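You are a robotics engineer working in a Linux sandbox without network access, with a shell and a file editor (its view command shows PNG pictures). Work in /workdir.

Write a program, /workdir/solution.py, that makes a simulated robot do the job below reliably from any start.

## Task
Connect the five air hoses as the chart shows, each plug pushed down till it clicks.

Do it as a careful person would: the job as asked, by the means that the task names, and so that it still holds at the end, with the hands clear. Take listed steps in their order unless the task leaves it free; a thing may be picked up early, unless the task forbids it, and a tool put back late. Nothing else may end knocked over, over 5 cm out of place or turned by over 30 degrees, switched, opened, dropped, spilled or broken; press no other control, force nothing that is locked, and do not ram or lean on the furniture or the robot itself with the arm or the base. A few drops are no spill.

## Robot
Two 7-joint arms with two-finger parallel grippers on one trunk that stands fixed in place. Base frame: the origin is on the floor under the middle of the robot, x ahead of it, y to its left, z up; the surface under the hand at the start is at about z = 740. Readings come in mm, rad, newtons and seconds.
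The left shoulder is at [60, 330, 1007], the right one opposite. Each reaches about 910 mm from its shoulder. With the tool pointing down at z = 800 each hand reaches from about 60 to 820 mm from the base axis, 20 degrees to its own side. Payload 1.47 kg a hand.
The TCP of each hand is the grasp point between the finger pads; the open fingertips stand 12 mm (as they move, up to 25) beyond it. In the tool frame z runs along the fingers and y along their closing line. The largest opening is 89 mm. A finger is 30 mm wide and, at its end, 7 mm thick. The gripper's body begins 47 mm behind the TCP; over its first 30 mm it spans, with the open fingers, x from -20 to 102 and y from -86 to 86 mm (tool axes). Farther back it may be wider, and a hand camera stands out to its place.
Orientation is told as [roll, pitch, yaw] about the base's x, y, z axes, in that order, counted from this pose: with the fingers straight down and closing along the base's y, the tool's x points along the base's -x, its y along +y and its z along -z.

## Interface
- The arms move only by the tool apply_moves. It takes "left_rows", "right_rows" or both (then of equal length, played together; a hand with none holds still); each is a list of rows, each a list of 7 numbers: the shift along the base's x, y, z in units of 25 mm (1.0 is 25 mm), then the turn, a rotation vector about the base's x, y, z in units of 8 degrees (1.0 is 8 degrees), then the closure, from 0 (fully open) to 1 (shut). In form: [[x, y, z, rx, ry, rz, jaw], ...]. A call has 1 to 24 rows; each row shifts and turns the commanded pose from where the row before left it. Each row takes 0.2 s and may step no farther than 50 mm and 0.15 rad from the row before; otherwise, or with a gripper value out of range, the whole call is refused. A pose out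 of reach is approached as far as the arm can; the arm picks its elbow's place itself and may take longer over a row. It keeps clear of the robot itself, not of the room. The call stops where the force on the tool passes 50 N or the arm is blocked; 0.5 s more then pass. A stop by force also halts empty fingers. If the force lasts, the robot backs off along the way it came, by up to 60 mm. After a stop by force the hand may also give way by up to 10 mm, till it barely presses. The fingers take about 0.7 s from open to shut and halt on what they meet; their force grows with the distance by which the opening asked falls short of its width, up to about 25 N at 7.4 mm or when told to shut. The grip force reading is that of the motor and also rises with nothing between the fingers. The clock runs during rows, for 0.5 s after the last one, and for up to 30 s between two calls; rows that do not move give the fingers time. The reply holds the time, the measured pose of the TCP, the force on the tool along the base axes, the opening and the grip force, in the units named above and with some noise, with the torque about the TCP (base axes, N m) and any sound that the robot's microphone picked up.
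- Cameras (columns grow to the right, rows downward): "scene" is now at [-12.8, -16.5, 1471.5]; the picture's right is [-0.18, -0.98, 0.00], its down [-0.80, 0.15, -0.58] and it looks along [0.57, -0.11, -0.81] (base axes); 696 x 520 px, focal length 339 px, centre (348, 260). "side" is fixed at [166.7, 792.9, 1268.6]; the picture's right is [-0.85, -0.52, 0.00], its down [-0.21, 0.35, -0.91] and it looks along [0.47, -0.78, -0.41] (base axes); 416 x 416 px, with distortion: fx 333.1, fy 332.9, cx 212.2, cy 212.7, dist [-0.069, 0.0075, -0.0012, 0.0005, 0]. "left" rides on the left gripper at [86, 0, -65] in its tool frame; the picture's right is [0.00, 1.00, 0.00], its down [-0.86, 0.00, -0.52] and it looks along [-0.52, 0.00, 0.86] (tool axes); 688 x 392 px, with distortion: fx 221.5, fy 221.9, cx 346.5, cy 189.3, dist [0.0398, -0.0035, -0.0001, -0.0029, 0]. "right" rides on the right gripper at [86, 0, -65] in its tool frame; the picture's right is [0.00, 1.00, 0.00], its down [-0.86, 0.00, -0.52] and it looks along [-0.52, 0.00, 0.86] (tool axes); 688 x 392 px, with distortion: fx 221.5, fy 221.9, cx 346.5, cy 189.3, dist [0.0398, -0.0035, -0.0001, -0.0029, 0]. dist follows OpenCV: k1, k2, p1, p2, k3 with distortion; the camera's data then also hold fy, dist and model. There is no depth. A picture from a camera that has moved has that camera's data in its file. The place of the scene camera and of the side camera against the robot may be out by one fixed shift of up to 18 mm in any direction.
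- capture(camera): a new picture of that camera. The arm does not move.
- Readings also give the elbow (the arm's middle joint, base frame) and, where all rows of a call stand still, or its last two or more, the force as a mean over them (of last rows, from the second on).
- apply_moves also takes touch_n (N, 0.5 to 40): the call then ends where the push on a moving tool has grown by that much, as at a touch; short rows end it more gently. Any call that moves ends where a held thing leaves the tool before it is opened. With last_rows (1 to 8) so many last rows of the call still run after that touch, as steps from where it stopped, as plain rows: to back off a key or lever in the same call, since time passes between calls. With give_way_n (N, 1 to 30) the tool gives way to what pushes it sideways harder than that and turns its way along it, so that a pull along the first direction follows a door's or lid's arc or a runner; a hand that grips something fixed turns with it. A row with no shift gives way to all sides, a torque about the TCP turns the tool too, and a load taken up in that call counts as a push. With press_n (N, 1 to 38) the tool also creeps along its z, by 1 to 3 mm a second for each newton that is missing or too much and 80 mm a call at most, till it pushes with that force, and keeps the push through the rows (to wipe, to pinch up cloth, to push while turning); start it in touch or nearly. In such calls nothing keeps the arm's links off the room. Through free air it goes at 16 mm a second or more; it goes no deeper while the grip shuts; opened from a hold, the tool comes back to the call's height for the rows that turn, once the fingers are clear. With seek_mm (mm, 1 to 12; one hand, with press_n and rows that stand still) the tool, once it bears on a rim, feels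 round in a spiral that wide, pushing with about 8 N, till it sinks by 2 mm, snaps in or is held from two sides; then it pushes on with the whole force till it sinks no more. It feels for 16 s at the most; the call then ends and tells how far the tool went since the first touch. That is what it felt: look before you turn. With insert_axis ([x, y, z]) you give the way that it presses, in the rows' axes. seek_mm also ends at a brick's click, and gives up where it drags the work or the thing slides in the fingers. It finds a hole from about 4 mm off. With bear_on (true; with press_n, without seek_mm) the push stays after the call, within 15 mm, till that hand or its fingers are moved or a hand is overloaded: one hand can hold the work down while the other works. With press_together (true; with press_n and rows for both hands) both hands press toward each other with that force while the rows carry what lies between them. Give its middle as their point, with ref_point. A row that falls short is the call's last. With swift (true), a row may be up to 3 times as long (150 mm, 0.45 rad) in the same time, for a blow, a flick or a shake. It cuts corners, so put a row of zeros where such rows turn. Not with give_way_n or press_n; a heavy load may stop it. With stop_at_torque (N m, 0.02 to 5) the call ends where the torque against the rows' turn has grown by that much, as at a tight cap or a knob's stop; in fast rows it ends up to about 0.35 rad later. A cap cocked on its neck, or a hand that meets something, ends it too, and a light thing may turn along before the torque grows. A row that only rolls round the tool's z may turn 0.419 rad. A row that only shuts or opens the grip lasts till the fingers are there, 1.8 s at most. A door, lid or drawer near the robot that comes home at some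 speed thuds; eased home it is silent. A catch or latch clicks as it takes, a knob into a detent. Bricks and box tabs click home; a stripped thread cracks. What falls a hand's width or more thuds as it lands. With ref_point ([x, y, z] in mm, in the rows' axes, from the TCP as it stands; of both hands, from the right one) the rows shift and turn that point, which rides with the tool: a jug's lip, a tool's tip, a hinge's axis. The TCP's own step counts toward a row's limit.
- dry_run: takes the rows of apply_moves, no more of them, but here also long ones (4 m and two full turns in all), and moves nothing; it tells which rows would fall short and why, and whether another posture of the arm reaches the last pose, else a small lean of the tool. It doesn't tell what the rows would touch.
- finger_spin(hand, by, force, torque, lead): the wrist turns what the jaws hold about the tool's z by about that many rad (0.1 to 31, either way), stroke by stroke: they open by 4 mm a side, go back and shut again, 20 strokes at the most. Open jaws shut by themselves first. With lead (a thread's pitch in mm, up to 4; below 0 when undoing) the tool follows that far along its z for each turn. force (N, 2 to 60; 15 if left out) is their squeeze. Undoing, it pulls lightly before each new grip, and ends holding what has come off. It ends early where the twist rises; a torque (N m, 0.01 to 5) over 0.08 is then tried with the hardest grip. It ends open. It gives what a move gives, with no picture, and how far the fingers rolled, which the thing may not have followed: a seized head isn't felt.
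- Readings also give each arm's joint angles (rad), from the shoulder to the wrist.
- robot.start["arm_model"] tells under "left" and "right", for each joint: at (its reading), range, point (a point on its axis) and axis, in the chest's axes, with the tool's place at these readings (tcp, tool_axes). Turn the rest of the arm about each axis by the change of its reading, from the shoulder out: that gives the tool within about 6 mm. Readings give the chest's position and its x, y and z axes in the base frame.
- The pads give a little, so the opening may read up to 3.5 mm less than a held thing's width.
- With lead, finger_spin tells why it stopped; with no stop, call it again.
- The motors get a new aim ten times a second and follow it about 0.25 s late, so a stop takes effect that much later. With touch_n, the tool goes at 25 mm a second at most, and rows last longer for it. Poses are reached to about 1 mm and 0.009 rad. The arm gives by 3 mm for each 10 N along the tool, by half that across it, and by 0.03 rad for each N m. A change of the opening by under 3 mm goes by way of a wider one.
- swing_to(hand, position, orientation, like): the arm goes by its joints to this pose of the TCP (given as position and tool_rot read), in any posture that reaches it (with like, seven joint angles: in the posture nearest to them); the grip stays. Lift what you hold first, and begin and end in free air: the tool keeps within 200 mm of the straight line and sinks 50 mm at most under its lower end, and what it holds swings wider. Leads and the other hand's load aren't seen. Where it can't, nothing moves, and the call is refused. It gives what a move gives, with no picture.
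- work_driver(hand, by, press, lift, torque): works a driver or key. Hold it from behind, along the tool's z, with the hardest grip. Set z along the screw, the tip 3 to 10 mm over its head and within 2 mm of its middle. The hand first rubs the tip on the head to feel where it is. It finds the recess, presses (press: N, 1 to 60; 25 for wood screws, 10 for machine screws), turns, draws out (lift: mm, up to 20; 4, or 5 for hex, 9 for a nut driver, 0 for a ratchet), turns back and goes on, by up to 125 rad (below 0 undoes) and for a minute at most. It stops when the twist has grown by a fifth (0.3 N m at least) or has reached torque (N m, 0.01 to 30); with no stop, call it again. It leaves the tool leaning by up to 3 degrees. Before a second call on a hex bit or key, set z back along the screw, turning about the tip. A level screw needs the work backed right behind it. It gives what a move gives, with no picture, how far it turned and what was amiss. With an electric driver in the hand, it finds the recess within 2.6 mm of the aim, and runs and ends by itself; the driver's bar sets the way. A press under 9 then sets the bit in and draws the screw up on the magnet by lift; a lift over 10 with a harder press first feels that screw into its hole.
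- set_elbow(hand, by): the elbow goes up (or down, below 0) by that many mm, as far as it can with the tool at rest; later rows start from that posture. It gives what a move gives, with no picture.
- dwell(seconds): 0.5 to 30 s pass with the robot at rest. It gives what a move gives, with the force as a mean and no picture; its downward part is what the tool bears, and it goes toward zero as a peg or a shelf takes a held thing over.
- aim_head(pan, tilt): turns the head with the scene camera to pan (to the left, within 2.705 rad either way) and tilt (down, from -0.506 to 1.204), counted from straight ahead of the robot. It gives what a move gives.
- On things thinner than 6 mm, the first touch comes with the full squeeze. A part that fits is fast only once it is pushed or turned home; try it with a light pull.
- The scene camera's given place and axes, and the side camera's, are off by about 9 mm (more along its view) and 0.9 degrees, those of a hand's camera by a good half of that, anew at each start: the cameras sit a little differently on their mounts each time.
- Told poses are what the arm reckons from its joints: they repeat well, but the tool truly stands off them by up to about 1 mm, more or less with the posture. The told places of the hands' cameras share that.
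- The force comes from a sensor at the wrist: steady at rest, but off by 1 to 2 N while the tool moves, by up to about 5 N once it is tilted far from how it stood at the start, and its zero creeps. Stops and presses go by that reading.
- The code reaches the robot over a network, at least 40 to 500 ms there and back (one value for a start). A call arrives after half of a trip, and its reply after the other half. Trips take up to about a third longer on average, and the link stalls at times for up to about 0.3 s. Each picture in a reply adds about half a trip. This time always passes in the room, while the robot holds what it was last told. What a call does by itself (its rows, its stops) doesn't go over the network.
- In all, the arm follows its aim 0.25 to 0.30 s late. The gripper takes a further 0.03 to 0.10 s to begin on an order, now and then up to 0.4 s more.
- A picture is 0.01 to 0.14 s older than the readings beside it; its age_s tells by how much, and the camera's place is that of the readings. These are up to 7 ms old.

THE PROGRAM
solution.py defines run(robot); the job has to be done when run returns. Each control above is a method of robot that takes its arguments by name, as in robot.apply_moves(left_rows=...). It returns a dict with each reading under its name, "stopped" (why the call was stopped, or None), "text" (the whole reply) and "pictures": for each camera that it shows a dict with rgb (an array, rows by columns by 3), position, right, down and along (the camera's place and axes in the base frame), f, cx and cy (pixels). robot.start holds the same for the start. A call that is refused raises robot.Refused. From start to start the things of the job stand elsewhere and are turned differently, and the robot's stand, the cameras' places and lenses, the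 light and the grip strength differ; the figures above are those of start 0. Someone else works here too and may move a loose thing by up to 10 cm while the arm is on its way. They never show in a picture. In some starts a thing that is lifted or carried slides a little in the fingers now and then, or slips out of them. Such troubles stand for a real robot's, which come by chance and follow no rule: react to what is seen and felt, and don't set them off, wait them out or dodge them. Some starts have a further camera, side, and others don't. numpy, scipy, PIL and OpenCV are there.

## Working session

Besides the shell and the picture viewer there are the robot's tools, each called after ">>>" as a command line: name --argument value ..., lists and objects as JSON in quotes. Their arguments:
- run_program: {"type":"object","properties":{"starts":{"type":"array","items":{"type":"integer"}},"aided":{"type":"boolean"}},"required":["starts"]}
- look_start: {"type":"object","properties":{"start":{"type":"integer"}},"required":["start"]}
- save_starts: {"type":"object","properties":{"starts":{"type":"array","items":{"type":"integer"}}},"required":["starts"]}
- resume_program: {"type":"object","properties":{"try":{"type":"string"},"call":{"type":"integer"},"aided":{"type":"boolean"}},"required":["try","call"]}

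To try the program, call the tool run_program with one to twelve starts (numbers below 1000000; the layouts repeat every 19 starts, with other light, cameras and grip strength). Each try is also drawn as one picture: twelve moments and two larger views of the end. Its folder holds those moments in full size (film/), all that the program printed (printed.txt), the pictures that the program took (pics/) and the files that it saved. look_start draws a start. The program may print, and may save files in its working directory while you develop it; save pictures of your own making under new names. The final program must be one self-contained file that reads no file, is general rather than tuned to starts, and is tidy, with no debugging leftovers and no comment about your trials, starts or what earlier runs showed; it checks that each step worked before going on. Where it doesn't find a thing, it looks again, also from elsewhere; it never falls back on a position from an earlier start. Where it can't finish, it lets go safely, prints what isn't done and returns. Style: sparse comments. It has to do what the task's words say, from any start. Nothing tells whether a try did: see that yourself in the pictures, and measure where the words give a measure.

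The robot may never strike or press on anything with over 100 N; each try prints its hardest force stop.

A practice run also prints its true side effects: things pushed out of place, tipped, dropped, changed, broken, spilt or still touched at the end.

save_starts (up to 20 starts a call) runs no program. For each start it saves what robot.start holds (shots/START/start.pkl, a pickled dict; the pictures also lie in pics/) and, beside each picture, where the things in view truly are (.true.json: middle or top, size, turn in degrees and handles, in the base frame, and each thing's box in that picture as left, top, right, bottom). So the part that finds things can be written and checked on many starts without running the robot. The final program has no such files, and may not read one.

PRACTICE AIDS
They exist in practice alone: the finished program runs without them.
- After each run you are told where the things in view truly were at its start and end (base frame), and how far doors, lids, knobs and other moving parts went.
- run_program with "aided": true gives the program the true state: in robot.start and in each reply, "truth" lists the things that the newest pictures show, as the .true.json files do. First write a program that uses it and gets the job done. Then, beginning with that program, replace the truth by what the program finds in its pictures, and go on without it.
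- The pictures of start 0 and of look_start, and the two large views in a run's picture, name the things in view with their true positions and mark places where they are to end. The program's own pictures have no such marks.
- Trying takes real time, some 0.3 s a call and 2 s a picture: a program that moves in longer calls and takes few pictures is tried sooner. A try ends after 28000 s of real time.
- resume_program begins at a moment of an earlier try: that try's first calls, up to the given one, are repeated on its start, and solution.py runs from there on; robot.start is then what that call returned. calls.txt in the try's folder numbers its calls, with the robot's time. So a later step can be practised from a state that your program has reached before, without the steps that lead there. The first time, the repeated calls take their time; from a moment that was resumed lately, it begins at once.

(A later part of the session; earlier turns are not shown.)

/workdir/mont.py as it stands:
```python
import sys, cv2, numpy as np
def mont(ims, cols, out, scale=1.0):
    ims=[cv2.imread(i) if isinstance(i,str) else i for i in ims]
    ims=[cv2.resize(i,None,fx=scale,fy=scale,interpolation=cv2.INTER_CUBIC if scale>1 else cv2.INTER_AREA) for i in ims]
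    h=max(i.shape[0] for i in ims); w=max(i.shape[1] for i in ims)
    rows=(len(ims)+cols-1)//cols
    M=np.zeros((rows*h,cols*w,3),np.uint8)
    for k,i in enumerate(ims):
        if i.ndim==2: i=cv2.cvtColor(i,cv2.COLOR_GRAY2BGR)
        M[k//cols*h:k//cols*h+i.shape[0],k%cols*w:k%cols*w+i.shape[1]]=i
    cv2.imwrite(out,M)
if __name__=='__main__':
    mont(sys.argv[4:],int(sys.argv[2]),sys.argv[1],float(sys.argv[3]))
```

```bash
cd /workdir && cat src/e_sock.py src/f_plug.py src/f_pzchart.py src/g_bench.py; cat dbg.py inject.py; cat S L
```

```text
OUTLETS = ["IN", "1", "2", "3", "4"]
HEADS = ["red", "yellow", "green", "blue"]
OUTLET_PITCH = 46.0
MANIFOLD_TOP, HEAD_TOP, BLOWER_TOP = TABLE + 33, TABLE + 27, TABLE + 61


def level_grid(middle, half_x, half_y, z, step):
    x, y = np.meshgrid(np.arange(-half_x, half_x + step / 2, step),
                       np.arange(-half_y, half_y + step / 2, step), indexing="ij")
    return np.stack([x + middle[0], y + middle[1], np.full(x.shape, z)], -1)


def merged(views, name, grid):
    seen = sum(v.at("clear", grid) for v in views)
    return sum(v.at(name, grid) * v.at("clear", grid) for v in views) / np.maximum(seen, 0.5)


def ring_mean(image, inner, outer, step):
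    r = norm(level_grid((0, 0), 18, 18, 0, step))
    kernel = ((r >= inner) & (r <= outer)).astype(np.float32)
    return cv2.filter2D(image, -1, kernel / kernel.sum(), borderType=cv2.BORDER_CONSTANT)


def find_manifold(views):
    """The row of five brass rings on a dark bar, from left to right, or None."""
    step = 3.0
    grid = level_grid((620, 0), 300, 600, MANIFOLD_TOP, step)
    rings = 0
    for v in views:
        clear = v.at("clear", grid)
        brass = v.at("yellow", grid) * clear
        spot = ring_mean(brass, 0, 11, step) - 2 * ring_mean(brass, 16, 19, step)
        rings = rings + np.clip(spot, 0, 0.3) * ring_mean(v.at("dark", grid) * clear, 13, 19, step)
    rings = np.sqrt(np.maximum(cv2.GaussianBlur(rings, (0, 0), 1.5), 0))
    best, row = 0.12, None
    for yaw in range(-40, 41, 2):
        offsets = np.outer([2, 1, 0, -1, -2], bearing(90 + yaw) * OUTLET_PITCH)
        score = np.mean([ndimage.shift(rings, -o[:2] / step, order=1) for o in offsets], 0)
        if score.max() > best:
            best, row = score.max(), grid.reshape(-1, 3)[score.argmax()] + offsets
    return row


def find_socket(view, colour, middle, z):
    """The dark hole amid a top face of that colour, or None."""
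    step = 1.5
    grid = level_grid(middle, 150, 360, z, step)
    value = view.at("hsv", grid)[..., 2]
    face = ring_mean(value, 12, 16, step)
    uneven = np.sqrt(np.maximum(ring_mean(value ** 2, 12, 16, step) - face ** 2, 0))
    score = (face - ring_mean(value, 0, 4, step) - 1.5 * uneven) / np.maximum(face, 0.2)
    score *= ramp(ring_mean(view.at(colour, grid) * view.at("clear", grid), 12, 16, step), 0.6, 0.85)
    return grid.reshape(-1, 3)[score.argmax()] if score.max() > 0.2 else None


def centre_ring(view, guess, search):
    """The point near guess about which the picture is symmetric like a socket, or None."""
    patch = level_grid((0, 0), 12, 12, 0, 1.0).reshape(-1, 3)
    patch = patch[norm(patch) <= 12.5]
    radius = norm(patch)

    def lopsided(places):
        seen = view.at("balanced", places[:, None] + patch)
        seen = seen - seen.mean(1, keepdims=True)
        score = ((seen - seen[:, ::-1]) ** 2).sum((1, 2)) / (2 * (seen ** 2).sum((1, 2)) + 1e-6)
        brass = seen[:, (radius > 7) & (radius < 10), 0].mean(1) - seen[:, radius < 3, 0].mean(1)
        return score + (brass < 0.1)

    place = np.asarray(guess, float)
    for half, step in ((search, 1.0), (0.9, 0.3), (0.2, 0.1)):
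        places = level_grid(place, half, half, place[2], step).reshape(-1, 3)
        score = lopsided(places)
        place = places[score.argmin()]
    return place if score.min() < 0.2 and view.at("clear", place + patch).min() > 0.9 else None


def looks_empty(view, socket):
    hole, ring = (view.at("hsv", socket + radius * CIRCLE @ [X, Y])[:, 2].mean() for radius in (1.5, 8))
    return hole < 0.75 * ring and centre_ring(view, socket, 2) is not None


def adjust(sockets, sightings):
    """The sockets' places and both hand cameras' mounts that best explain the sightings."""
    names = list(sockets)
    views = {v for _, v, _ in sightings}
    spread = np.tile([6, 6, 10, 0.01, 0.01, 0.01], 2)
    first = np.ravel([sockets[n] for n in names])

    def unpack(x):
        return dict(zip(SIDE, (x[:12] * spread).reshape(2, 6))), dict(zip(names, (first + x[12:]).reshape(-1, 3)))

    def misses(x):
        mounts, places = unpack(x)
        for view in views:
            view.correct(mounts[view.hand])
        return np.array([(v.project(places[n]) - px) * ((places[n] - v.eye) @ v.axes[:, 2]) / v.focal
                         for n, v, px in sightings])

    fit = optimize.least_squares(lambda x: np.r_[misses(x).ravel(), 0.5 * x[:12], 0.02 * x[12:]],
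                                 np.zeros(12 + len(first)), loss="cauchy")
    return (*unpack(fit.x), norm(misses(fit.x)))


def calibrate(views, middle):
    """Mounts and sockets: first by the sockets that a colour tells apart, then by all ten."""
    found = {}
    for name, colour, z in [(c, c, HEAD_TOP) for c in HEADS] + [("blower", "orange", BLOWER_TOP)]:
        for view in views:
            guess = find_socket(view, colour, middle, z)
            place = None if guess is None else centre_ring(view, guess, 3)
            if place is not None:
                found.setdefault(name, []).append((view, place))
    sockets = {n: np.median([p for _, p in seen], 0) for n, seen in found.items() if len(seen) >= 3}
    if len(sockets) < 5:
        raise Trouble("the sockets of the heads and the blower were not all found")
    _, sockets, _ = adjust(sockets, [(n, v, v.project(p)) for n in sockets for v, p in found[n]
                                     if norm(p - sockets[n]) < 45])
    row = find_manifold(views)
    if row is None:
        raise Trouble("the manifold was not found")
    sockets.update(zip(OUTLETS, row))
    for search in (8, 2):
        places = [(n, v, centre_ring(v, sockets[n], search)) for n in sockets for v in views]
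        sightings = [(n, v, v.project(p)) for n, v, p in places if p is not None]
        mounts, sockets, misses = adjust(sockets, sightings)
    good = [key for (n, v, _), miss in zip(sightings, misses) if miss < 1.5 for key in (n, v.hand)]
    if min(map(good.count, sockets)) < 3 or min(map(good.count, SIDE)) < 15:
        raise Trouble("the sockets were not seen well enough")
    return mounts, sockets
COLOURS = HEADS + ["white"]
# Stretches along a plug's axis from the middle of its body, as (from, radius, to, radius).
PIN, BODY, COLLAR, STUB = (12, 3.7, 25, 3.4), (-12, 7.9, 12, 7.9), (-20, 3.8, -12, 5.5), (-33, 3.0, -20, 3.0)


class Plug:
    """The middle of a plug's body, the way its pin points, and how well that matches the pictures."""

    def __init__(self, middle, axis, match=0.0):
        self.middle, self.axis, self.match = np.array(middle, float), unit(axis), match

    def across(self):
        side = unit(np.cross(Z if abs(self.axis[2]) < 0.95 else X, self.axis))
        return np.array([side, np.cross(self.axis, side)])

    def solid(self, part, grow=0.0):
        ring = CIRCLE @ self.across()
        return self.middle + np.r_[(part[0] - grow) * self.axis + (part[1] + grow) * ring,
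                                   (part[2] + grow) * self.axis + (part[3] + grow) * ring]

    def lowest(self):
        return np.r_[self.solid(PIN), self.solid(BODY)][:, 2].min()

    def nudged(self, x):
        return Plug(self.middle + x[:3], self.axis + x[3:] @ self.across() / 20)


def plug_layers(view, colour):
    """Per pixel: looks like the hose, looks like brass, and is not hidden by anything else."""
    if ("plug", colour) not in view.maps:
        others = sum(view[c] for c in COLOURS if c not in (colour, "yellow"))
        free = view["clear"] * (1 - cv2.dilate(np.clip(others, 0, 1), None))
        view.maps["plug", colour] = np.dstack([view[colour], view["yellow"], free])
    return view.maps["plug", colour]


class Window:
    """The part of one picture around a plug, to compare with a drawing of it."""

    def __init__(self, view, colour, plug):
        self.view, self.alike = view, colour == "yellow"
        near = view.outline([plug.solid((-20, 8, 32 if self.alike else 24, 6), 7)])
        x, y, w, h = cv2.boundingRect(near)
        self.origin, self.size = np.array([x, y]), (w, h)
        layers = plug_layers(view, colour)[y:y + h, x:x + w]
        self.seen = layers[..., :2].copy()
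        body = view.outline([plug.solid(BODY)])[y:y + h, x:x + w] > 0
        if colour == "white" and body.any():
            level = view["balanced"][y:y + h, x:x + w].min(2)
            self.seen[..., 0] *= ramp(level / (np.percentile(level[body], 75) + 1e-3), 0.5, 0.68)
        front = view.outline([plug.solid(PIN, 6)])
        self.weight = np.dstack([near, near * front * (not self.alike)])[y:y + h, x:x + w] * layers[..., 2:]
        self.useful = view.at("clear", plug.middle + np.outer([-14, -7, 0, 7, 14, 22], plug.axis)).mean() > 0.8

    def draw(self, plug):
        w, h = self.size
        body, pin = np.zeros((2, 4 * h, 4 * w), np.uint8)
        for part in (PIN, BODY, COLLAR, STUB):
            pixels = ((self.view.project(plug.solid(part)) - self.origin + 0.5) * 4 - 0.5) * 16
            cv2.fillConvexPoly(pin if part is PIN and not self.alike else body,
                               cv2.convexHull(np.rint(pixels).astype(np.int32)), 255, cv2.LINE_8, 4)
        if (self.view.eye - plug.middle) @ plug.axis > PIN[0]:
            body = cv2.subtract(body, pin)
        else:
            pin = cv2.subtract(pin, body)
        small = cv2.resize(cv2.merge([body, pin]), self.size, interpolation=cv2.INTER_AREA)
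        return cv2.GaussianBlur(small / np.float32(255), (0, 0), 0.7)

    def difference(self, plug, blur):
        return cv2.GaussianBlur((self.draw(plug) - self.seen) * self.weight, (0, 0), blur).ravel()

    def match(self, plug):
        drawn, seen = self.draw(plug) * self.weight, self.seen * self.weight
        return 2 * (drawn * seen).sum() / ((drawn ** 2).sum() + (seen ** 2).sum() + 1)


def fit_plug(views, colour, plug):
    """Move a guessed plug till its outline fits in all views."""
    first = plug

    def resting(p):
        gap = p.lowest() - TABLE
        return [2 * min(gap, 0) + 1.5 * np.tanh(gap / 2), *(0.03 * (p.middle - first.middle)), *(p.axis - first.axis)]

    for blur in (2.0, 1.0, 0.7):
        windows = [w for w in (Window(v, colour, plug) for v in views) if w.useful]
        if len(windows) < 2:
            return Plug(plug.middle, plug.axis)

        def residual(p):
            return np.concatenate([w.difference(p, blur) for w in windows] + [resting(p)])

        r = residual(plug)
        for _ in range(4):
            J = np.transpose([residual(plug.nudged(d)) - residual(plug.nudged(-d)) for d in 0.7 * np.eye(5)]) / 1.4
            step = -np.linalg.solve(J.T @ J + 0.01 * np.eye(5), J.T @ r)
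            trials = [plug.nudged(step * k * min(1, 6 / (norm(step) + 1e-9))) for k in (0, 0.4, 1)]
            plug, r = min(((p, residual(p)) for p in trials), key=lambda t: t[1] @ t[1])
            if norm(step) < 0.1 or plug is trials[0]:
                break
    plug.match = np.mean([w.match(plug) for w in windows])
    return plug


def likely_axis(views, colour, middle):
    """The way a plug at middle would point, by a few telling spots around it."""
    axes = np.array([turn(Z, h) @ turn(Y, dip) @ X for dip in (0, 18, 40, 70, -20) for h in range(0, 360, 10)])
    spots = [(s, w, 0, 1.0) for s in (-8, 0, 8) for w in (-5, 5)] + [(s, 0, 0, 1.0) for s in (-17, -24, -31)]
    spots += [(s, w, 0, -0.7) for s, v in ((-20, 9), (-6, 12), (6, 12), (18, 8)) for w in (-v, v)]
    spots += [(16, 0, 1, 1.5), (20, 0, 1, 1.5), (31, 0, 0, -1.5), (37, 0, 0, -1.0)]
    along, aside, layer, weight = np.transpose(spots)
    score = 0
    for view in views:
        side = unit(np.cross(axes, view.eye - middle))
        points = middle + axes[:, None] * along[:, None] + side[:, None] * aside[:, None]
        seen = view.read(plug_layers(view, colour), view.project(points))
        score = score + ((np.where(layer > 0, seen[..., 1], seen[..., 0]) - 0.5) * seen[..., 2]) @ weight
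    score = score / len(views) - abs(axes[:, 2])
    return Plug(middle, axes[score.argmax()], score.max())


def find_plugs(views, colour, middle, allowed, most):
    """The plugs of one colour about middle, the best match first."""
    step, grids, blobs = 2.5, [], []
    for height in (8, 14, 21, 29, 38, 50, 66):
        grid = level_grid(middle, 180, 320, TABLE + height, step)
        seen = [v.read(plug_layers(v, colour), v.project(grid)) for v in views]
        paint = sum(s[..., 0] * s[..., 2] for s in seen) / np.maximum(sum(s[..., 2] for s in seen), 0.7)
        grids.append(grid)
        blobs.append(ring_mean(paint ** 2, 0, 8, step) - ring_mean(paint, 15, 19, step) - height / 400)
    grids, blobs = np.array(grids), np.array(blobs)
    peaks = (blobs == ndimage.maximum_filter(blobs, (3, 7, 7))) & (blobs > 0.3)
    places = [p for p in grids[peaks][np.argsort(-blobs[peaks])] if allowed(p)]
    guesses = sorted((likely_axis(views, colour, p) for p in places[:20]), key=lambda p: -p.match)
    tried, plugs = [], []
    for guess in guesses:
        if len(tried) < most + 2 and all(norm(guess.middle - p.middle) > 14 for p in tried):
            ways = (1, -1) if colour == "yellow" else (1,)
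            tried.append(max((fit_plug(views, colour, Plug(guess.middle, way * guess.axis)) for way in ways),
                             key=lambda p: p.match))
    for plug in sorted(tried, key=lambda p: -p.match):
        if plug.match > 0.8 and allowed(plug.middle) and all(norm(plug.middle - p.middle) > 25 for p in plugs):
            plugs.append(plug)
    return plugs[:most]
def labels(view, colour):
    """Middle and length, in pixels, of the long solid patches of one colour."""
    for level in (0.05, 0.25, 0.6):
        mask = cv2.morphologyEx(np.uint8(view[colour] * view["clear"] > level), cv2.MORPH_CLOSE, np.ones((5, 5)))
        for contour in cv2.findContours(mask, cv2.RETR_EXTERNAL, cv2.CHAIN_APPROX_SIMPLE)[0]:
            middle, size, _ = cv2.minAreaRect(contour)
            short, long = sorted(size)
            if long > 25 and 2.5 * short < long < 14 * short and cv2.contourArea(contour) > 0.6 * long * short:
                yield (*middle, long)


def read_chart(view):
    """The colours on the chart's lines for outlets 1 to 4: four like labels, one under the other."""
    for four in itertools.product(*(labels(view, colour) for colour in HEADS)):
        four = np.array(four)
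        order = np.argsort(-view.rays(four[:, :2])[:, 2])
        steps, length = np.diff(four[order, :2], axis=0), four[:, 2].mean()
        step = steps.mean(0)
        if norm(steps - step).max() < 0.3 * norm(step) < 0.15 * length and np.ptp(four[:, 2]) < 0.35 * length:
            return tuple(HEADS[i] for i in order)
    return None
def arch(a, b):
    """Points along a hose that stands between two sockets, each with how little it gives way."""
    t = np.linspace(0, 1, 60)[:, None]
    curves = [a + (b - a) * t * t * (3 - 2 * t) + 4 * height * t * (1 - t) * Z for height in range(20, 170, 5)]
    curve = min(curves, key=lambda c: abs(norm(np.diff(c, axis=0)).sum() - 330))
    return np.c_[curve, np.interp(np.minimum(norm(curve - a), norm(curve - b)), [30, 45, 100], [4, 0.6, 0.1])]


def crowding(points, p, R, margin):
    """How deep weighted points come within margin of the hand."""
    return np.maximum(margin - box_distance((points[:, :3] - p) @ R, HAND), 0) @ points[:, 3]


class Bench:
    """The fixed things, in axes that run from the manifold to the heads, to the left, and up."""

    def __init__(self, sockets):
        self.sockets = sockets
        left = unit((sockets["IN"] - sockets["4"]) * [1, 1, 0])
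        self.axes = np.array([np.cross(left, Z), left, Z]).T
        self.origin = np.r_[sockets["2"][:2], TABLE]
        self.front = heading(-self.axes[:, 0])
        self.leans = self.front + np.arange(-60, 61, 10)
        self.arches = {}
        self.boxes = [self.box("2", (-35, 15), (-112, 112), 0), self.box("2", (-22, 2), (-135, 135), -27),
                      self.box("blower", (-48, 55), (-39, 104), 0), self.box("blower", (-10, 24), (-58, 122), -52)]
        for head in HEADS:
            self.boxes += [self.box(head, (-23, 102), (-28, 28), 0), self.box(head, (52, 118), (-31, 31), 98)]

    def local(self, points):
        return (points - self.origin) @ self.axes

    def world(self, *local):
        return self.origin + self.axes @ local

    def box(self, socket, deep, wide, above):
        u, v, z = self.local(self.sockets[socket])
        return (u + deep[0], v + wide[0], -50), (u + deep[1], v + wide[1], z + above)

    def distance(self, points):
        return box_distance(self.local(np.reshape(points, (-1, 3))), np.array(self.boxes))

    def clearance(self, p, R):
        """The gap between the hand and the fixed things; only the fingertips may come near the table."""
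        points = p + HAND_SKIN @ R.T
        return min(self.distance(points).min(), points[HAND_SKIN[:, 2] < -20, 2].min() - TABLE - 5)

    def hindrance(self, p, R):
        """A cost for the hand's coming close to the fixed things and the hoses that stand."""
        return 25 * max(0, 3 - self.clearance(p, R)) + sum(crowding(a, p, R, 12) for a in self.arches.values())


# ---- debugging appendix ----
import pickle, time, traceback
np.set_printoptions(precision=1, suppress=True, linewidth=250)
_f = open('log.txt', 'w'); _n = [0]; _truth=[[]]; _t0=time.time()
def _s(x):
    if isinstance(x, (float, np.floating)): return f'{x:.2f}'
    if isinstance(x, np.ndarray): return str(np.round(x, 2 if abs(x).max(initial=0) < 7 else 1).tolist()).replace(' ', '')
    if isinstance(x, Plug): return f'Plug({_s(x.middle + 3 * x.axis)} way {heading(x.axis):.0f} dip {np.degrees(np.arcsin(-x.axis[2])):.0f} m {x.match:.2f})'
    if isinstance(x, Hose): return x.colour + str(x.open)
    return str(x)
def LOG(*a): print(*map(_s, a), file=_f, flush=True)
def _things(r):
    return [(x['name'][0], x['centre'], x.get('tilt')) for x in r.get('truth') or [] if 'plug' in x['name']]
class _Proxy:
    def __init__(s, r): s.r = r; s.start = r.start; s.Refused = r.Refused
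    def __getattr__(s, name):
        fn = getattr(s.r, name)
        def call(**kw):
            try: r = fn(**kw)
            except s.r.Refused as e:
                LOG('  REFUSED', name, e); raise
            _n[0] += 1
            if _n[0] > 900: raise RuntimeError('too long')
            h = kw.get('hand') or ('left' if 'left_rows' in kw else 'right')
            if name == 'capture': _truth[0]=_things(r)
            elif name == 'dry_run':
                if 'short' in r['text']: LOG(' ', _n[0], 'dry', r['text'][:200])
            else:
                o = {k: v for k, v in kw.items() if k in ('touch_n', 'press_n', 'seek_mm')}
                p = np.array(r[h + '_position']); R = Rotation.from_euler('xyz', r[h + '_tool_rot']).as_matrix() @ DOWN
                near = [f'{t[0]}{_s(np.array(t[1]))}t{t[2]} ih{_s((t[1] - p) @ R - 3 * IN_HAND[:, 0])}' for t in _things(r) if norm(t[1] - p - R @ hold(9)) < 22]
                LOG(' ', _n[0], name[:2], h[0], r['clock'], *(np.array(r[f'{h}_{k}']) for k in ('position', 'tool_rot', 'joint angles', 'wrist_force')), 'w', r[h + '_grip_width'], *near, *o.values(), *(['h', _s(p + R @ _seat[0].grasp.held - _seat[0].socket), 'T', _s(1000 * np.array(r[h + '_ft_torque']))] if _seat[0] and norm(p - _seat[0].socket) < 65 else []), 'HEARD ' + str(r['heard']) if r.get('heard') else '', (r['stopped'] or '').split('): ')[-1][:200])
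            return r
        return call
_look = Arm.look
def look(self):
    v = _look(self)
    pickle.dump((dict(rgb=v.rgb.astype(np.uint8), f=v.focal[0], fy=v.focal[1], cx=v.centre[0], cy=v.centre[1], dist=v.dist, position=v.told, right=v.told_axes[:, 0], down=v.told_axes[:, 1], along=v.told_axes[:, 2]), self.mount, v.hand, v.tool, v.width, _truth[0]), open(f'v{_n[0]:03d}.pkl', 'wb'))
    LOG(' ', _n[0], 'LOOK', self.hand); v.n = _n[0]
    return v
Arm.look = look
def _wrap(cls, name, show=lambda r: ''):
    fn = getattr(cls, name)
    def w(self, *a, **k):
        LOG('>', name, _n[0], *[x for x in a if isinstance(x, (str, Hose))])
        r = fn(self, *a, **k)
        if show(r): LOG('<', name, *show(r))
        return r
    setattr(cls, name, w)
def _err(p): return 'err %.0f' % min([norm(t[1] - p.middle - 3 * p.axis) for t in _truth[0]] + [999])
_wrap(Job, 'take', lambda g: (g.plug, _err(g.plug), 'held', g.held))
_wrap(Job, 'find_ends', lambda r: [x for p in r[0] for x in (p, _err(p))])
_ap = Job.approach
def _approach(self, options, limit):
    P = list(options); r = _ap(self, P, limit); best = min([p[0] for p in P] + [9999.])
    if r: LOG('PLAN', r[0].hand, type(r[1]).__name__, r[1].style, r[1].plug, 'cost', best, next(p[0] for p in P if p[2] is r[2]), np.round(r[2][1:]).astype(int), 'tail', r[3])
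    else: LOG('NOPLAN', best, limit)
    return r
Job.approach = _approach
for _m in ('survey', 'shift', 'put_back', 'inspect'): _wrap(Job, _m)
_wrap(Seating, 'seat', lambda r: [r])
for _m in ('push', 'grip_anew', 'holds'): _wrap(Seating, _m)
_seat = [None]; _si = Seating.__init__
def _init(self, *a): _seat[0] = self; _si(self, *a)
Seating.__init__ = _init
_cal = calibrate
def print(*a, file=None, **k):
    if file: file.write(' '.join(a) + '\n'); file.flush()
    else: LOG('! PRINT', _n[0], *a); __import__('builtins').print(*a)
def calibrate(*a):
    r = _cal(*a); pickle.dump(r, open('cal.pkl', 'wb')); LOG('CAL', r[1]['2'], *r[0].values()); return r
_run = run
def run(robot):
    try: _run(_Proxy(robot))
    except Exception:
        LOG(traceback.format_exc()); print(traceback.format_exc()[-300:])
    LOG('END real', time.time()-_t0, 'cpu', time.process_time(), 'calls', _n[0])

# ---- fault injection (debug only) ----
_rng = [None]; _mode = [None]; _count = [0]
_pi = Job.plug_in
def _plug_in(self, hose, *a):
    if _rng[0] is None: _rng[0] = np.random.default_rng(int(self.robot.start['pictures']['scene']['rgb'].sum()))
    x = _rng[0].random(); _mode[0] = None
    if _count[0] < 5: _mode[0] = 'drop' if x < 0.27 else 'miss' if x < 0.42 else None
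    if _mode[0]: _count[0] += 1; LOG('! PRINT', _n[0], 'INJECT', _mode[0], hose)
    return _pi(self, hose, *a)
Job.plug_in = _plug_in
_mv = Arm.move
def _move(self, *poses, **k):
    if _mode[0] == 'drop' and k.get('step') == 28:
        _mode[0] = None; i = int(_rng[0].integers(1, len(poses) + 1))
        _mv(self, *poses[:i], **k); self.grip(30); self.grip(0); poses = poses[i - 1:]
    return _mv(self, *poses, **k)
Arm.move = _move
_si2 = Seating.__init__
def _init2(self, arm, grasp, socket, lean):
    if _mode[0] == 'miss': grasp.held = grasp.held + 9 * turn(Y, _rng[0].uniform(0, 360)) @ X
    _si2(self, arm, grasp, socket, lean)
Seating.__init__ = _init2
#!/bin/bash
# S run start from to : summary
./L $1 $2 $3 $4 | grep -v '^[0-9]\|^ \|^> take\|^> push\|^> find\|^> grip\|^> holds' | sed -E 's/Plug\(\[([-0-9]+)\.[0-9],([-0-9]+)\.[0-9],([0-9]+)\.[0-9]\] way ([-0-9]+) dip ([-0-9]+) m 0/(\1,\2,\3 w\4 d\5 m/g; s/ tail .*//; s/ held .*//; s/(PLAN \w)\w+/\1/' | cut -c1-${5:-170}
#!/bin/bash
# L run start from to
python3 - "$@" <<'Q'
import sys,re,glob
r,s,a,b=sys.argv[1:5]; a,b=int(a),int(b); full=len(sys.argv)>5
n=0
for l in open(glob.glob(f'/workdir/runs/{int(r):03d}_start{s}')[0]+'/log.txt'):
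    m=re.match(r'\s+(\d+) ',l)
    if m: n=int(m[1])
    if a<=n<=b and 'LOOK' not in l:
        if not full and m: l=re.sub(r'^\s+(\d+ \w+ \w) [\d.]+ (\[[^\]]*\]) \[[^\]]*\] \[[^\]]*\] ',r'\1 \2 F',l)
        l=l.replace('the force on the tool changed by as much as was asked','TOUCH').replace('; the commanded pose','|').split('|')[0]
        print(l.rstrip()[:260])
Q
```

```bash
cd /workdir && ./S 10 387 0 900 150 | head -120
```

```text
> survey 0
CAL [679.0,-50.0,773.5] [4.9,-1.9,10.6,-0.0,0.0,-0.0] [-1.5,7.1,4.4,-0.0,0.0,0.0]
< find_ends (604,157,749 w52 d-6 m.95) err 2 (500,-124,749 w-95 d-6 m.95) err 2
PLAN r Grasp (0, 0) (500,-124,749 w-95 d-6 m.95) cost 77.27 77.27 [[439,-275,820,-95,57],[604,-155,828,-140,90],[746,-55,813,-140,90]]
< take (500,-124,748 w-94 d-2 m.97) err 2
> seat 69
< seat True
< find_ends (561,27,757 w-178 d42 m.98) err 1
PLAN r Grasp (0, 0) (561,27,757 w-178 d42 m.98) cost 10.16 10.16 [[584,-57,829,-179,74],[604,-142,833,-180,90],[679,-142,818,-180,90]]
< take (561,28,757 w-179 d42 m.99) err 1
> seat 96
< seat True
< find_ends (611,-411,747 w-90 d-0 m.96) err 2 (611,-99,748 w92 d-1 m.95) err 2
PLAN r Grasp (0, 0) (611,-411,747 w-90 d-0 m.96) cost 57.96 57.96 [[608,-379,820,-105,52],[604,-350,827,-120,90],[746,-150,812,-120,90]]
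< take (611,-410,747 w-90 d-1 m.96) err 2
> seat 124
< seat True
< find_ends (597,-178,749 w-174 d14 m.90) err 1
NOPLAN 1.37 130
PLAN r Pinch (-4, 0) (597,-178,749 w-174 d14 m.90) cost 35.01 35.01 [[572,-52,792,-209,57],[572,-52,786,-209,57]]
> shift 137 green['1']
< take (598,-178,750 w-173 d19 m.95) err 2
< find_ends (565,-53,755 w139 d36 m.94) err 1
PLAN r Grasp (0, 0) (565,-53,755 w139 d36 m.94) cost 6.47 6.47 [[586,-30,828,159,71],[604,-4,834,180,90],[679,-4,819,180,90]]
< take (565,-54,754 w139 d33 m.95) err 1
> seat 165
< seat True
< find_ends (510,313,748 w97 d-2 m.98) err 2 (527,2,748 w-87 d-4 m.97) err 2
NOPLAN 2.12 130
PLAN l Pinch (-4, 0) (527,2,748 w-87 d-4 m.97) cost 12.21 12.21 [[539,-136,788,-86,57],[539,-136,785,-86,57]]
> shift 188 blue['blue', '3']
< take (527,2,748 w-85 d4 m.94) err 1
< find_ends (521,167,747 w95 d0 m.98) err 2 (540,-143,748 w-87 d-3 m.97) err 2
PLAN r Grasp (0, 0) (540,-143,748 w-87 d-3 m.97) cost 24.59 24.59 [[509,-200,820,-87,57],[604,-295,827,-160,90],[746,-245,812,-160,90]]
! PRINT 209 INJECT drop blue['blue', '3']
< take (539,-142,748 w-86 d-1 m.98) err 1
! PRINT 220 blue hose: the plug slipped out of the fingers
< find_ends (517,75,748 w85 d-2 m.98) err 2 (507,-234,749 w-89 d-6 m.97) err 2
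PLAN r Grasp (0, 0) (517,75,748 w85 d-2 m.98) cost 86.94 86.94 [[561,-61,820,113,52],[604,-195,827,140,90],[746,-245,812,140,90]]
< take (517,75,748 w85 d-0 m.99) err 1
> seat 239
< seat True
< find_ends (532,-277,755 w174 d36 m.98) err 1
PLAN r Grasp (0, 0) (532,-277,755 w174 d36 m.98) cost 12.00 12.00 [[569,-187,828,177,71],[604,-96,833,180,90],[679,-96,818,180,90]]
< take (532,-278,755 w174 d37 m.99) err 1
> seat 265
< seat True
< find_ends (448,10,748 w102 d-3 m.98) err 1 (499,-295,748 w-80 d-2 m.97) err 1
PLAN r Grasp (0, 0) (448,10,748 w102 d-3 m.98) cost 22.22 22.22 [[509,25,820,102,57],[604,40,828,160,90],[746,40,813,160,90]]
! PRINT 278 INJECT drop red['red', '2']
< take (447,11,747 w101 d-1 m.98) err 0
! PRINT 289 red hose: the plug slipped out of the fingers
< find_ends (546,-218,748 w-115 d0 m.98) err 1 (593,82,748 w100 d-1 m.98) err 1
PLAN r Grasp (0, -10) (593,82,748 w100 d-1 m.98) cost 125.13 125.13 [[600,110,820,120,52],[604,140,828,150,90],[746,40,813,150,90]]
! PRINT 299 INJECT drop red['red', '2']
< take (592,82,748 w100 d-0 m.98) err 1
! PRINT 311 red hose: the plug slipped out of the fingers
< find_ends (534,-58,749 w-138 d11 m.98) err 2
NOPLAN 3.21 130
PLAN r Pinch (-4, 0) (534,-58,749 w-138 d11 m.98) cost 47.16 47.16 [[452,-77,791,-145,57],[452,-77,786,-145,57]]
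> shift 324 red['red', '2']
< take (534,-57,749 w-137 d11 m.97) err 2
! PRINT 375 red hose: no loose plug was found
< find_ends (448,-78,748 w-151 d1 m.98) err 1
NOPLAN 2.11 208.00
PLAN r Pinch (-4, 0) (448,-78,748 w-151 d1 m.98) cost 61.46 61.46 [[482,-137,788,-138,57],[482,-137,785,-138,57]]
> shift 387 red['red', '2']
< take (449,-78,749 w-151 d6 m.95) err 2
< find_ends (479,-137,747 w-134 d0 m.98) err 1
PLAN l Grasp (0, 0) (479,-137,747 w-134 d0 m.98) cost 258.85 258.85 [[439,250,820,-134,57],[604,240,828,-170,90],[746,40,813,-170,90]]
< take (480,-138,748 w-135 d-0 m.98) err 2
> seat 430
< seat False
> put_back 442
! PRINT 446 red hose: the plug did not click
< find_ends (472,-144,749 w-126 d-5 m.98) err 2 (627,125,748 w68 d-4 m.96) err 2
PLAN l Grasp (0, -10) (627,125,748 w68 d-4 m.96) cost 164.71 164.71 [[616,81,821,104,50],[604,40,828,150,90],[746,40,813,150,90]]
! PRINT 462 red hose: the fingers met something beside the plug
< find_ends (620,-30,747 w-85 d-0 m.95) err 1 (585,279,748 w97 d2 m.94) err 1
PLAN l Grasp (0, 0) (585,279,748 w97 d2 m.94) cost 30.07 30.07 [[439,250,820,97,57],[604,213,862,160,90],[716,163,847,160,90]]
< take (585,278,749 w97 d2 m.92) err 2
> seat 481
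< seat True
< find_ends (607,-4,756 w-156 d37 m.97) err 2
PLAN l Grasp (0, 0) (607,-4,756 w-156 d37 m.97) cost 22.61 22.61 [[607,19,828,-168,71],[604,42,834,-180,90],[679,42,819,-180,90]]
! PRINT 499 INJECT drop white['IN']
< take (607,-4,757 w-158 d34 m.97) err 2
! PRINT 510 white hose: the plug slipped out of the fingers
< find_ends (652,-53,790 w-114 d38 m.94) err 1
PLAN l Grasp (50, 0) (652,-53,790 w-114 d38 m.94) cost 33.34 33.34 [[629,-5,845,-147,72],[604,42,834,-180,90],[679,42,819,-180,90]]
! PRINT 520 INJECT drop white['IN']
< take (653,-54,788 w-116 d35 m.83) err 1
! PRINT 531 white hose: the plug slipped out of the fingers
< find_ends (656,-51,788 w-115 d38 m.94) err 2
PLAN l Grasp (25, 0) (656,-51,788 w-115 d38 m.94) cost 64.16 64.16 [[631,-4,844,-147,72],[604,42,834,-180,90],[679,42,819,-180,90]]
< take (655,-50,786 w-112 d29 m.83) err 3
> seat 550
< seat False
> put_back 554
! PRINT 557 white hose: the plug did not click
< find_ends (651,-55,787 w-115 d32 m.94) err 1
PLAN l Grasp (0, 0) (651,-55,787 w-115 d32 m.94) cost 102.28 102.28 [[629,-5,844,-147,68],[604,42,834,-180,90],[679,42,819,-180,90]]
! PRINT 574 white hose: the fingers did not close on the plug alone
< find_ends (632,-50,755 w-112 d35 m.96) err 1
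NOPLAN 9.00 130
NOPLAN 9.00 inf
! PRINT 582 white hose: no hand can get at the plug
< find_ends (632,-50,756 w-112 d36 m.96) err 1
NOPLAN 9.00 208.00
NOPLAN 9.00 inf
! PRINT 589 white hose: no hand can get at the plug
< find_ends (632,-50,756 w-112 d36 m.95) err 1
NOPLAN 9.00 332.80
NOPLAN 9.00 inf
! PRINT 596 white hose: no hand can get at the plug
> inspect 597
< find_ends (493,-151,748 w-127 d1 m.98) err 2 (657,106,749 w73 d-5 m.97) err 2
NOPLAN 3.93 130
PLAN l Pinch (12, -12) (657,106,749 w73 d-5 m.97) cost 62.43 62.43 [[603,171,790,59,57],[603,171,786,59,57]]
> shift 617 red['red', '2']
```

```bash
cd /workdir && cat show.py ed.py; ls runs
```

```text
import sys,glob,pickle
from mont import *
def RUN(n): return sorted(glob.glob(f'runs/{n}'))[-1]
def load(d,n):
    import k
    p,m,h,t,w,tr=pickle.load(open(f'{d}/v{int(n):03d}.pkl','rb'))
    try: m=pickle.load(open(f'{d}/cal.pkl','rb'))[0][h]
    except Exception: pass
    v=k.View(p,m,h,t,w); v.truth=tr; v.n=n; return v
def img(v,gain=1.0):
    i=np.clip(v.rgb*gain,0,255).astype(np.uint8)[::-1,::-1,::-1].copy(); cv2.putText(i,str(v.n),(5,385),0,0.7,(255,0,255),2); return i
if __name__=='__main__':
    d=RUN(sys.argv[1]); mont([img(load(d,n),1.15) for n in sys.argv[4:]],int(sys.argv[2]),'v/a.png',float(sys.argv[3]))
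def sub(f,a,b):
    f=f if '.' in f else __import__('glob').glob(f'src/*{f}*.py')[0]
    s=open(f).read(); assert s.count(a)==1,(f,s.count(a),a); open(f,'w').write(s.replace(a,b))
002_start0
003_start0
004_start0
005_start12
005_start13
005_start18
005_start9
006_start16
007_start0
007_start1
007_start10
007_start11
007_start2
007_start3
007_start4
007_start5
007_start6
007_start7
007_start8
007_start9
008_start10
008_start17
008_start2
008_start9
009_start190
009_start191
009_start193
009_start194
009_start195
009_start196
009_start197
009_start198
009_start201
009_start204
009_start205
009_start208
010_start380
010_start382
010_start387
010_start392
010_start393
010_start396
```

```bash
cd /workdir && ./S 10 387 617 900 150 | head -50; ./L 10 387 425 446 | head -40
```

```text
! PRINT 621 red hose: the plug is no longer where it was seen
< find_ends (493,-152,748 w-128 d0 m.98) err 2 (657,106,749 w73 d-5 m.97) err 2
NOPLAN 3.80 208.00
PLAN l Pinch (-4, 0) (493,-152,748 w-128 d0 m.98) cost 68.91 68.91 [[452,-107,788,-134,57],[452,-107,785,-134,57]]
> shift 631 red['red', '2']
< take (494,-151,748 w-127 d4 m.94) err 3
< find_ends (661,103,750 w61 d-8 m.96) err 3
NOPLAN 9.00 332.80
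PLAN l Pinch (12, 0) (661,103,750 w61 d-8 m.96) cost 84.04 84.04 [[602,142,792,74,57],[602,142,787,74,57]]
> shift 653 red['red', '2']
! PRINT 657 red hose: the plug is no longer where it was seen
< find_ends (662,104,749 w59 d-3 m.97) err 3
NOPLAN 9.00 532.48
PLAN l Pinch (12, 0) (662,104,749 w59 d-3 m.97) cost 143.69 143.69 [[603,142,790,72,57],[603,142,786,72,57]]
> shift 670 red['red', '2']
! PRINT 674 red hose: the plug is no longer where it was seen
< find_ends (661,103,749 w61 d-7 m.97) err 2
NOPLAN 9.00 851.97
PLAN l Pinch (12, 0) (661,103,749 w61 d-7 m.97) cost 204.02 204.02 [[602,142,791,74,57],[602,142,786,74,57]]
> shift 687 red['red', '2']
! PRINT 691 red hose: the plug is no longer where it was seen
< find_ends (662,104,749 w58 d-3 m.97) err 3
NOPLAN 9.00 1363.15
PLAN l Pinch (12, 0) (662,104,749 w58 d-3 m.97) cost 264.79 264.79 [[603,141,790,71,57],[603,141,786,71,57]]
> shift 704 red['red', '2']
! PRINT 708 red hose: the plug is no longer where it was seen
< find_ends (662,103,749 w59 d-2 m.97) err 2
NOPLAN 9.00 2181.04
PLAN l Pinch (12, 0) (662,103,749 w59 d-2 m.97) cost 323.63 323.63 [[603,142,789,72,57],[603,142,785,72,57]]
> shift 721 red['red', '2']
! PRINT 725 red hose: the plug is no longer where it was seen
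< find_ends (627,-20,758 w-149 d45 m.95) err 1
NOPLAN 1.27 130
PLAN l Pinch (-40, -12) (627,-20,758 w-149 d45 m.95) cost 152.15 152.15 [[591,58,829,-152,57],[591,58,813,-152,57]]
> shift 735 white['IN']
< take (627,-21,759 w-150 d44 m.94) err 1
< find_ends (573,31,755 w177 d34 m.96) err 2
PLAN l Grasp (0, 0) (573,31,755 w177 d34 m.96) cost 5.16 5.16 [[590,37,828,178,69],[604,42,834,180,90],[679,42,819,180,90]]
< take (573,31,755 w177 d31 m.98) err 2
> seat 763
< seat True
> inspect 775
< find_ends (661,103,749 w59 d-4 m.97) err 3
NOPLAN 9.00 130
PLAN l Pinch (12, 180) (661,103,749 w59 d-4 m.97) cost 452.17 452.17 [[603,142,791,252,57],[603,142,786,252,57]]
> shift 798 red['red', '2']
< take (661,103,749 w59 d-3 m.97) err 2
< find_ends (441,-125,747 w-128 d0 m.98) err 2 (603,133,748 w74 d-3 m.98) err 2
PLAN l Grasp (0, 0) (603,133,748 w74 d-3 m.98) cost 136.76 136.76 [[603,85,821,117,51],[604,40,828,160,90],[746,40,813,160,90]]
< take (602,132,749 w73 d1 m.98) err 2
425 ap l [497.6,-121.6,797.2] F[-0.9,0.5,1.5] w 27.40
426 ap l [497.1,-121.5,766.5] F[-0.7,0.7,1.8] w 27.40 r[479.0,-138.0,748.0]t90 ih[-4.0,1.4,28.1] 8
427 ap l [497.1,-121.5,766.7] F[-0.7,0.7,1.7] w 15.90 r[480.0,-139.0,748.0]t90 ih[-4.2,0.0,28.2]
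< take Plug([480.6,-138.3,748.7] way -135 dip -0 m 0.98) err 2 held [-3.9,0.0,26.9]
428 ap l [536.4,238.7,848.0] F[-0.4,-1.2,-0.1] w 15.90 r[549.0,244.0,821.0]t11 ih[-4.1,0.3,27.6]
429 ap l [727.8,35.8,833.9] F[-0.2,-2.2,0.2] w 15.90 r[742.0,38.0,811.0]t23 ih[-1.2,-0.3,24.5]
430 ap l [728.6,36.9,820.8] F[-0.3,-2.1,0.2] w 15.90 r[743.0,39.0,797.0]t23 ih[-0.9,-0.4,25.4] h [0.2,0.2,32.7] T [260.0,-30.0,160.0]
> seat 430
431 ap l [728.9,37.3,810.5] F[-0.4,-1.9,0.7] w 15.90 r[743.0,40.0,788.0]t26 ih[-1.5,0.2,24.2] 5 h [0.5,0.6,22.3] T [220.0,-10.0,150.0]  TOUCH
432 ap l [723.2,35.8,800.5] F[-0.5,-1.8,1.0] w 15.50 r[734.0,37.0,781.0]t49 ih[-0.1,-0.5,19.7] 8 4 h [-5.1,-1.1,12.4] T [270.0,50.0,190.0]  it sank and bears again, or is held from two sides
> push 432
433 ap l [725.5,34.6,800.2] F[-9.9,0.4,6.2] w 15.50 r[736.0,36.0,780.0]t52 ih[0.4,-0.4,20.2] h [-2.9,-2.2,12.0] T [340.0,330.0,170.0]
434 ap l [729.1,35.0,797.7] F[-7.1,-1.4,5.5] w 15.50 r[739.0,37.0,780.0]t59 ih[-0.5,0.3,17.8] h [0.7,-1.8,9.5] T [250.0,250.0,160.0]
435 ap l [729.8,35.1,797.4] F[-4.5,-3.9,6.9] w 15.50 r[740.0,37.0,779.0]t61 ih[-0.2,0.3,18.6] h [1.6,-1.8,9.3] T [230.0,180.0,210.0]
436 ap l [729.5,35.7,797.1] F[-2.4,-4.7,8.2] w 15.50 r[739.0,37.0,779.0]t61 ih[0.4,-0.3,17.9] h [1.4,-1.0,9.2] T [130.0,140.0,190.0]
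437 ap l [729.2,36.5,796.2] F[-1.7,-5.0,9.5] w 15.50 r[739.0,38.0,778.0]t62 ih[-0.1,-0.3,18.2] h [0.7,-0.1,8.0] T [180.0,110.0,210.0]
438 ap l [728.9,37.0,795.3] F[-2.8,-3.8,12.4] w 15.50 r[739.0,38.0,778.0]t63 ih[-0.6,-0.7,17.5] h [0.7,0.2,7.3] T [270.0,80.0,180.0]
439 ap l [729.1,37.0,795.3] F[-2.8,-3.1,15.4] w 15.50 r[739.0,39.0,778.0]t63 ih[-0.6,0.3,17.5] h [0.8,0.3,7.2] T [310.0,100.0,180.0]
440 ap l [729.1,37.0,795.3] F[-2.9,-2.9,18.1] w 15.50 r[739.0,38.0,778.0]t63 ih[-0.5,-0.7,17.4] h [0.7,0.3,7.2] T [300.0,100.0,230.0]
441 ap l [729.1,37.0,795.3] F[1.5,-4.7,11.0] w 15.50 r[739.0,38.0,778.0]t63 ih[-0.6,-0.7,17.4] h [0.7,0.2,7.1] T [160.0,-40.0,160.0]
> holds 441
442 ap l [727.2,39.5,795.4] F[0.8,-3.5,3.6] w 15.50 r[737.0,41.0,778.0]t64 ih[-0.7,-0.3,17.5] 8 h [-1.4,2.9,7.1] T [170.0,-60.0,170.0]
< seat False
> put_back 442
443 ap l [726.0,42.7,811.7] F[-0.5,-2.5,0.3] w 15.50 r[735.0,44.0,794.0]t64 ih[0.1,-0.5,17.3] h [-2.8,6.3,23.3] T [300.0,-40.0,190.0]
444 ap l [442.1,209.8,845.7] F[-0.6,-0.4,0.6] w 15.50 r[440.0,208.0,826.0]t100 ih[-0.4,0.2,17.3]
445 ap l [497.5,-120.8,786.7] F[-1.1,-0.1,2.4] w 15.50 r[485.0,-133.0,777.0]t153 ih[-0.2,0.3,17.4]
446 ap l [496.9,-122.1,777.2] F[-1.5,0.3,5.5] w 15.50 r[484.0,-135.0,767.0]t153 ih[-0.3,0.1,18.3] 6  TOUCH
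! PRINT 446 red hose: the plug did not click
```

```bash
cd /workdir && ls runs/010_start387 | grep -E 'v6[45]' | tr '\n' ' '; python3 show.py 010_start387 2 1 655 657 && ./L 10 387 653 658
```

```text
v645.pkl v648.pkl v651.pkl v655.pkl v657.pkl 654 ap l [605.6,179.1,846.5] F[-0.2,-1.4,0.3] w 39.60
656 ap l [680.4,133.3,817.8] F[0.5,0.0,4.8] w 41.10
! PRINT 657 red hose: the plug is no longer where it was seen
658 ap l [680.2,132.8,817.8] F[0.9,-0.6,4.8] w 43.30
```

View /workdir/v/a.png

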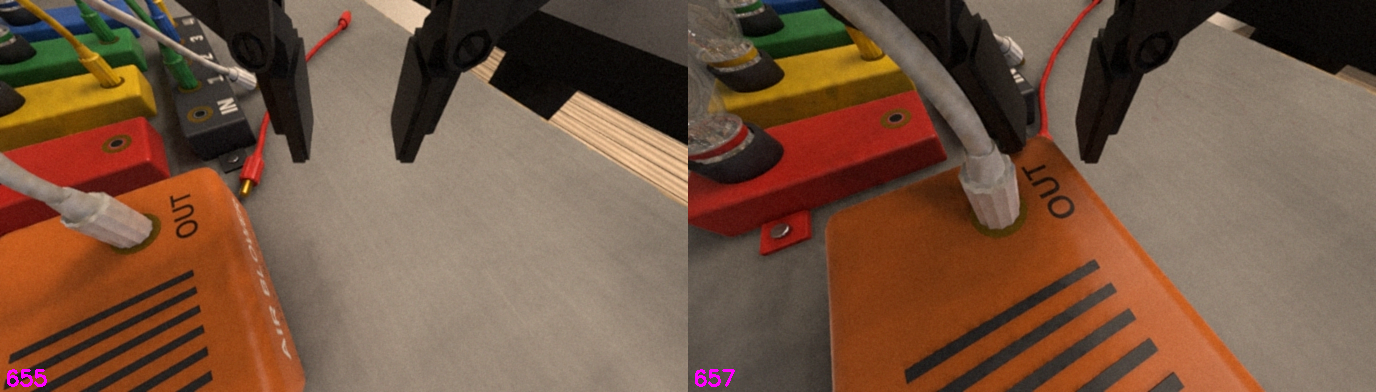

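```bash
cd /workdir; grep -n -i 'force on the tool passed\|passed 50\|blocked\|N (' runs/010_start*/log.txt | sed -E 's/\[[^]]*\]//g' | cut -c1-260 | head -20
```

```text
runs/010_start382/log.txt:169:  160 ap l 269.40     w 15.60 yt166 ih h  T   the force on the tool passed its limit at 50 N (the readings are from after the stop); the commanded pose is now the measured one
runs/010_start387/log.txt:932:  826 ap l 1366.20     w 15.90 rt41 ih  the force on the tool passed its limit at 57 N (the readings are from after the stop); the commanded pose is now the measured one
runs/010_start393/log.txt:139:  136 ap r 250.90     w 15.60 gt10 ih h  T   the force on the tool passed its limit at 56 N (the readings are from after the stop); the commanded pose is now the measured one
```

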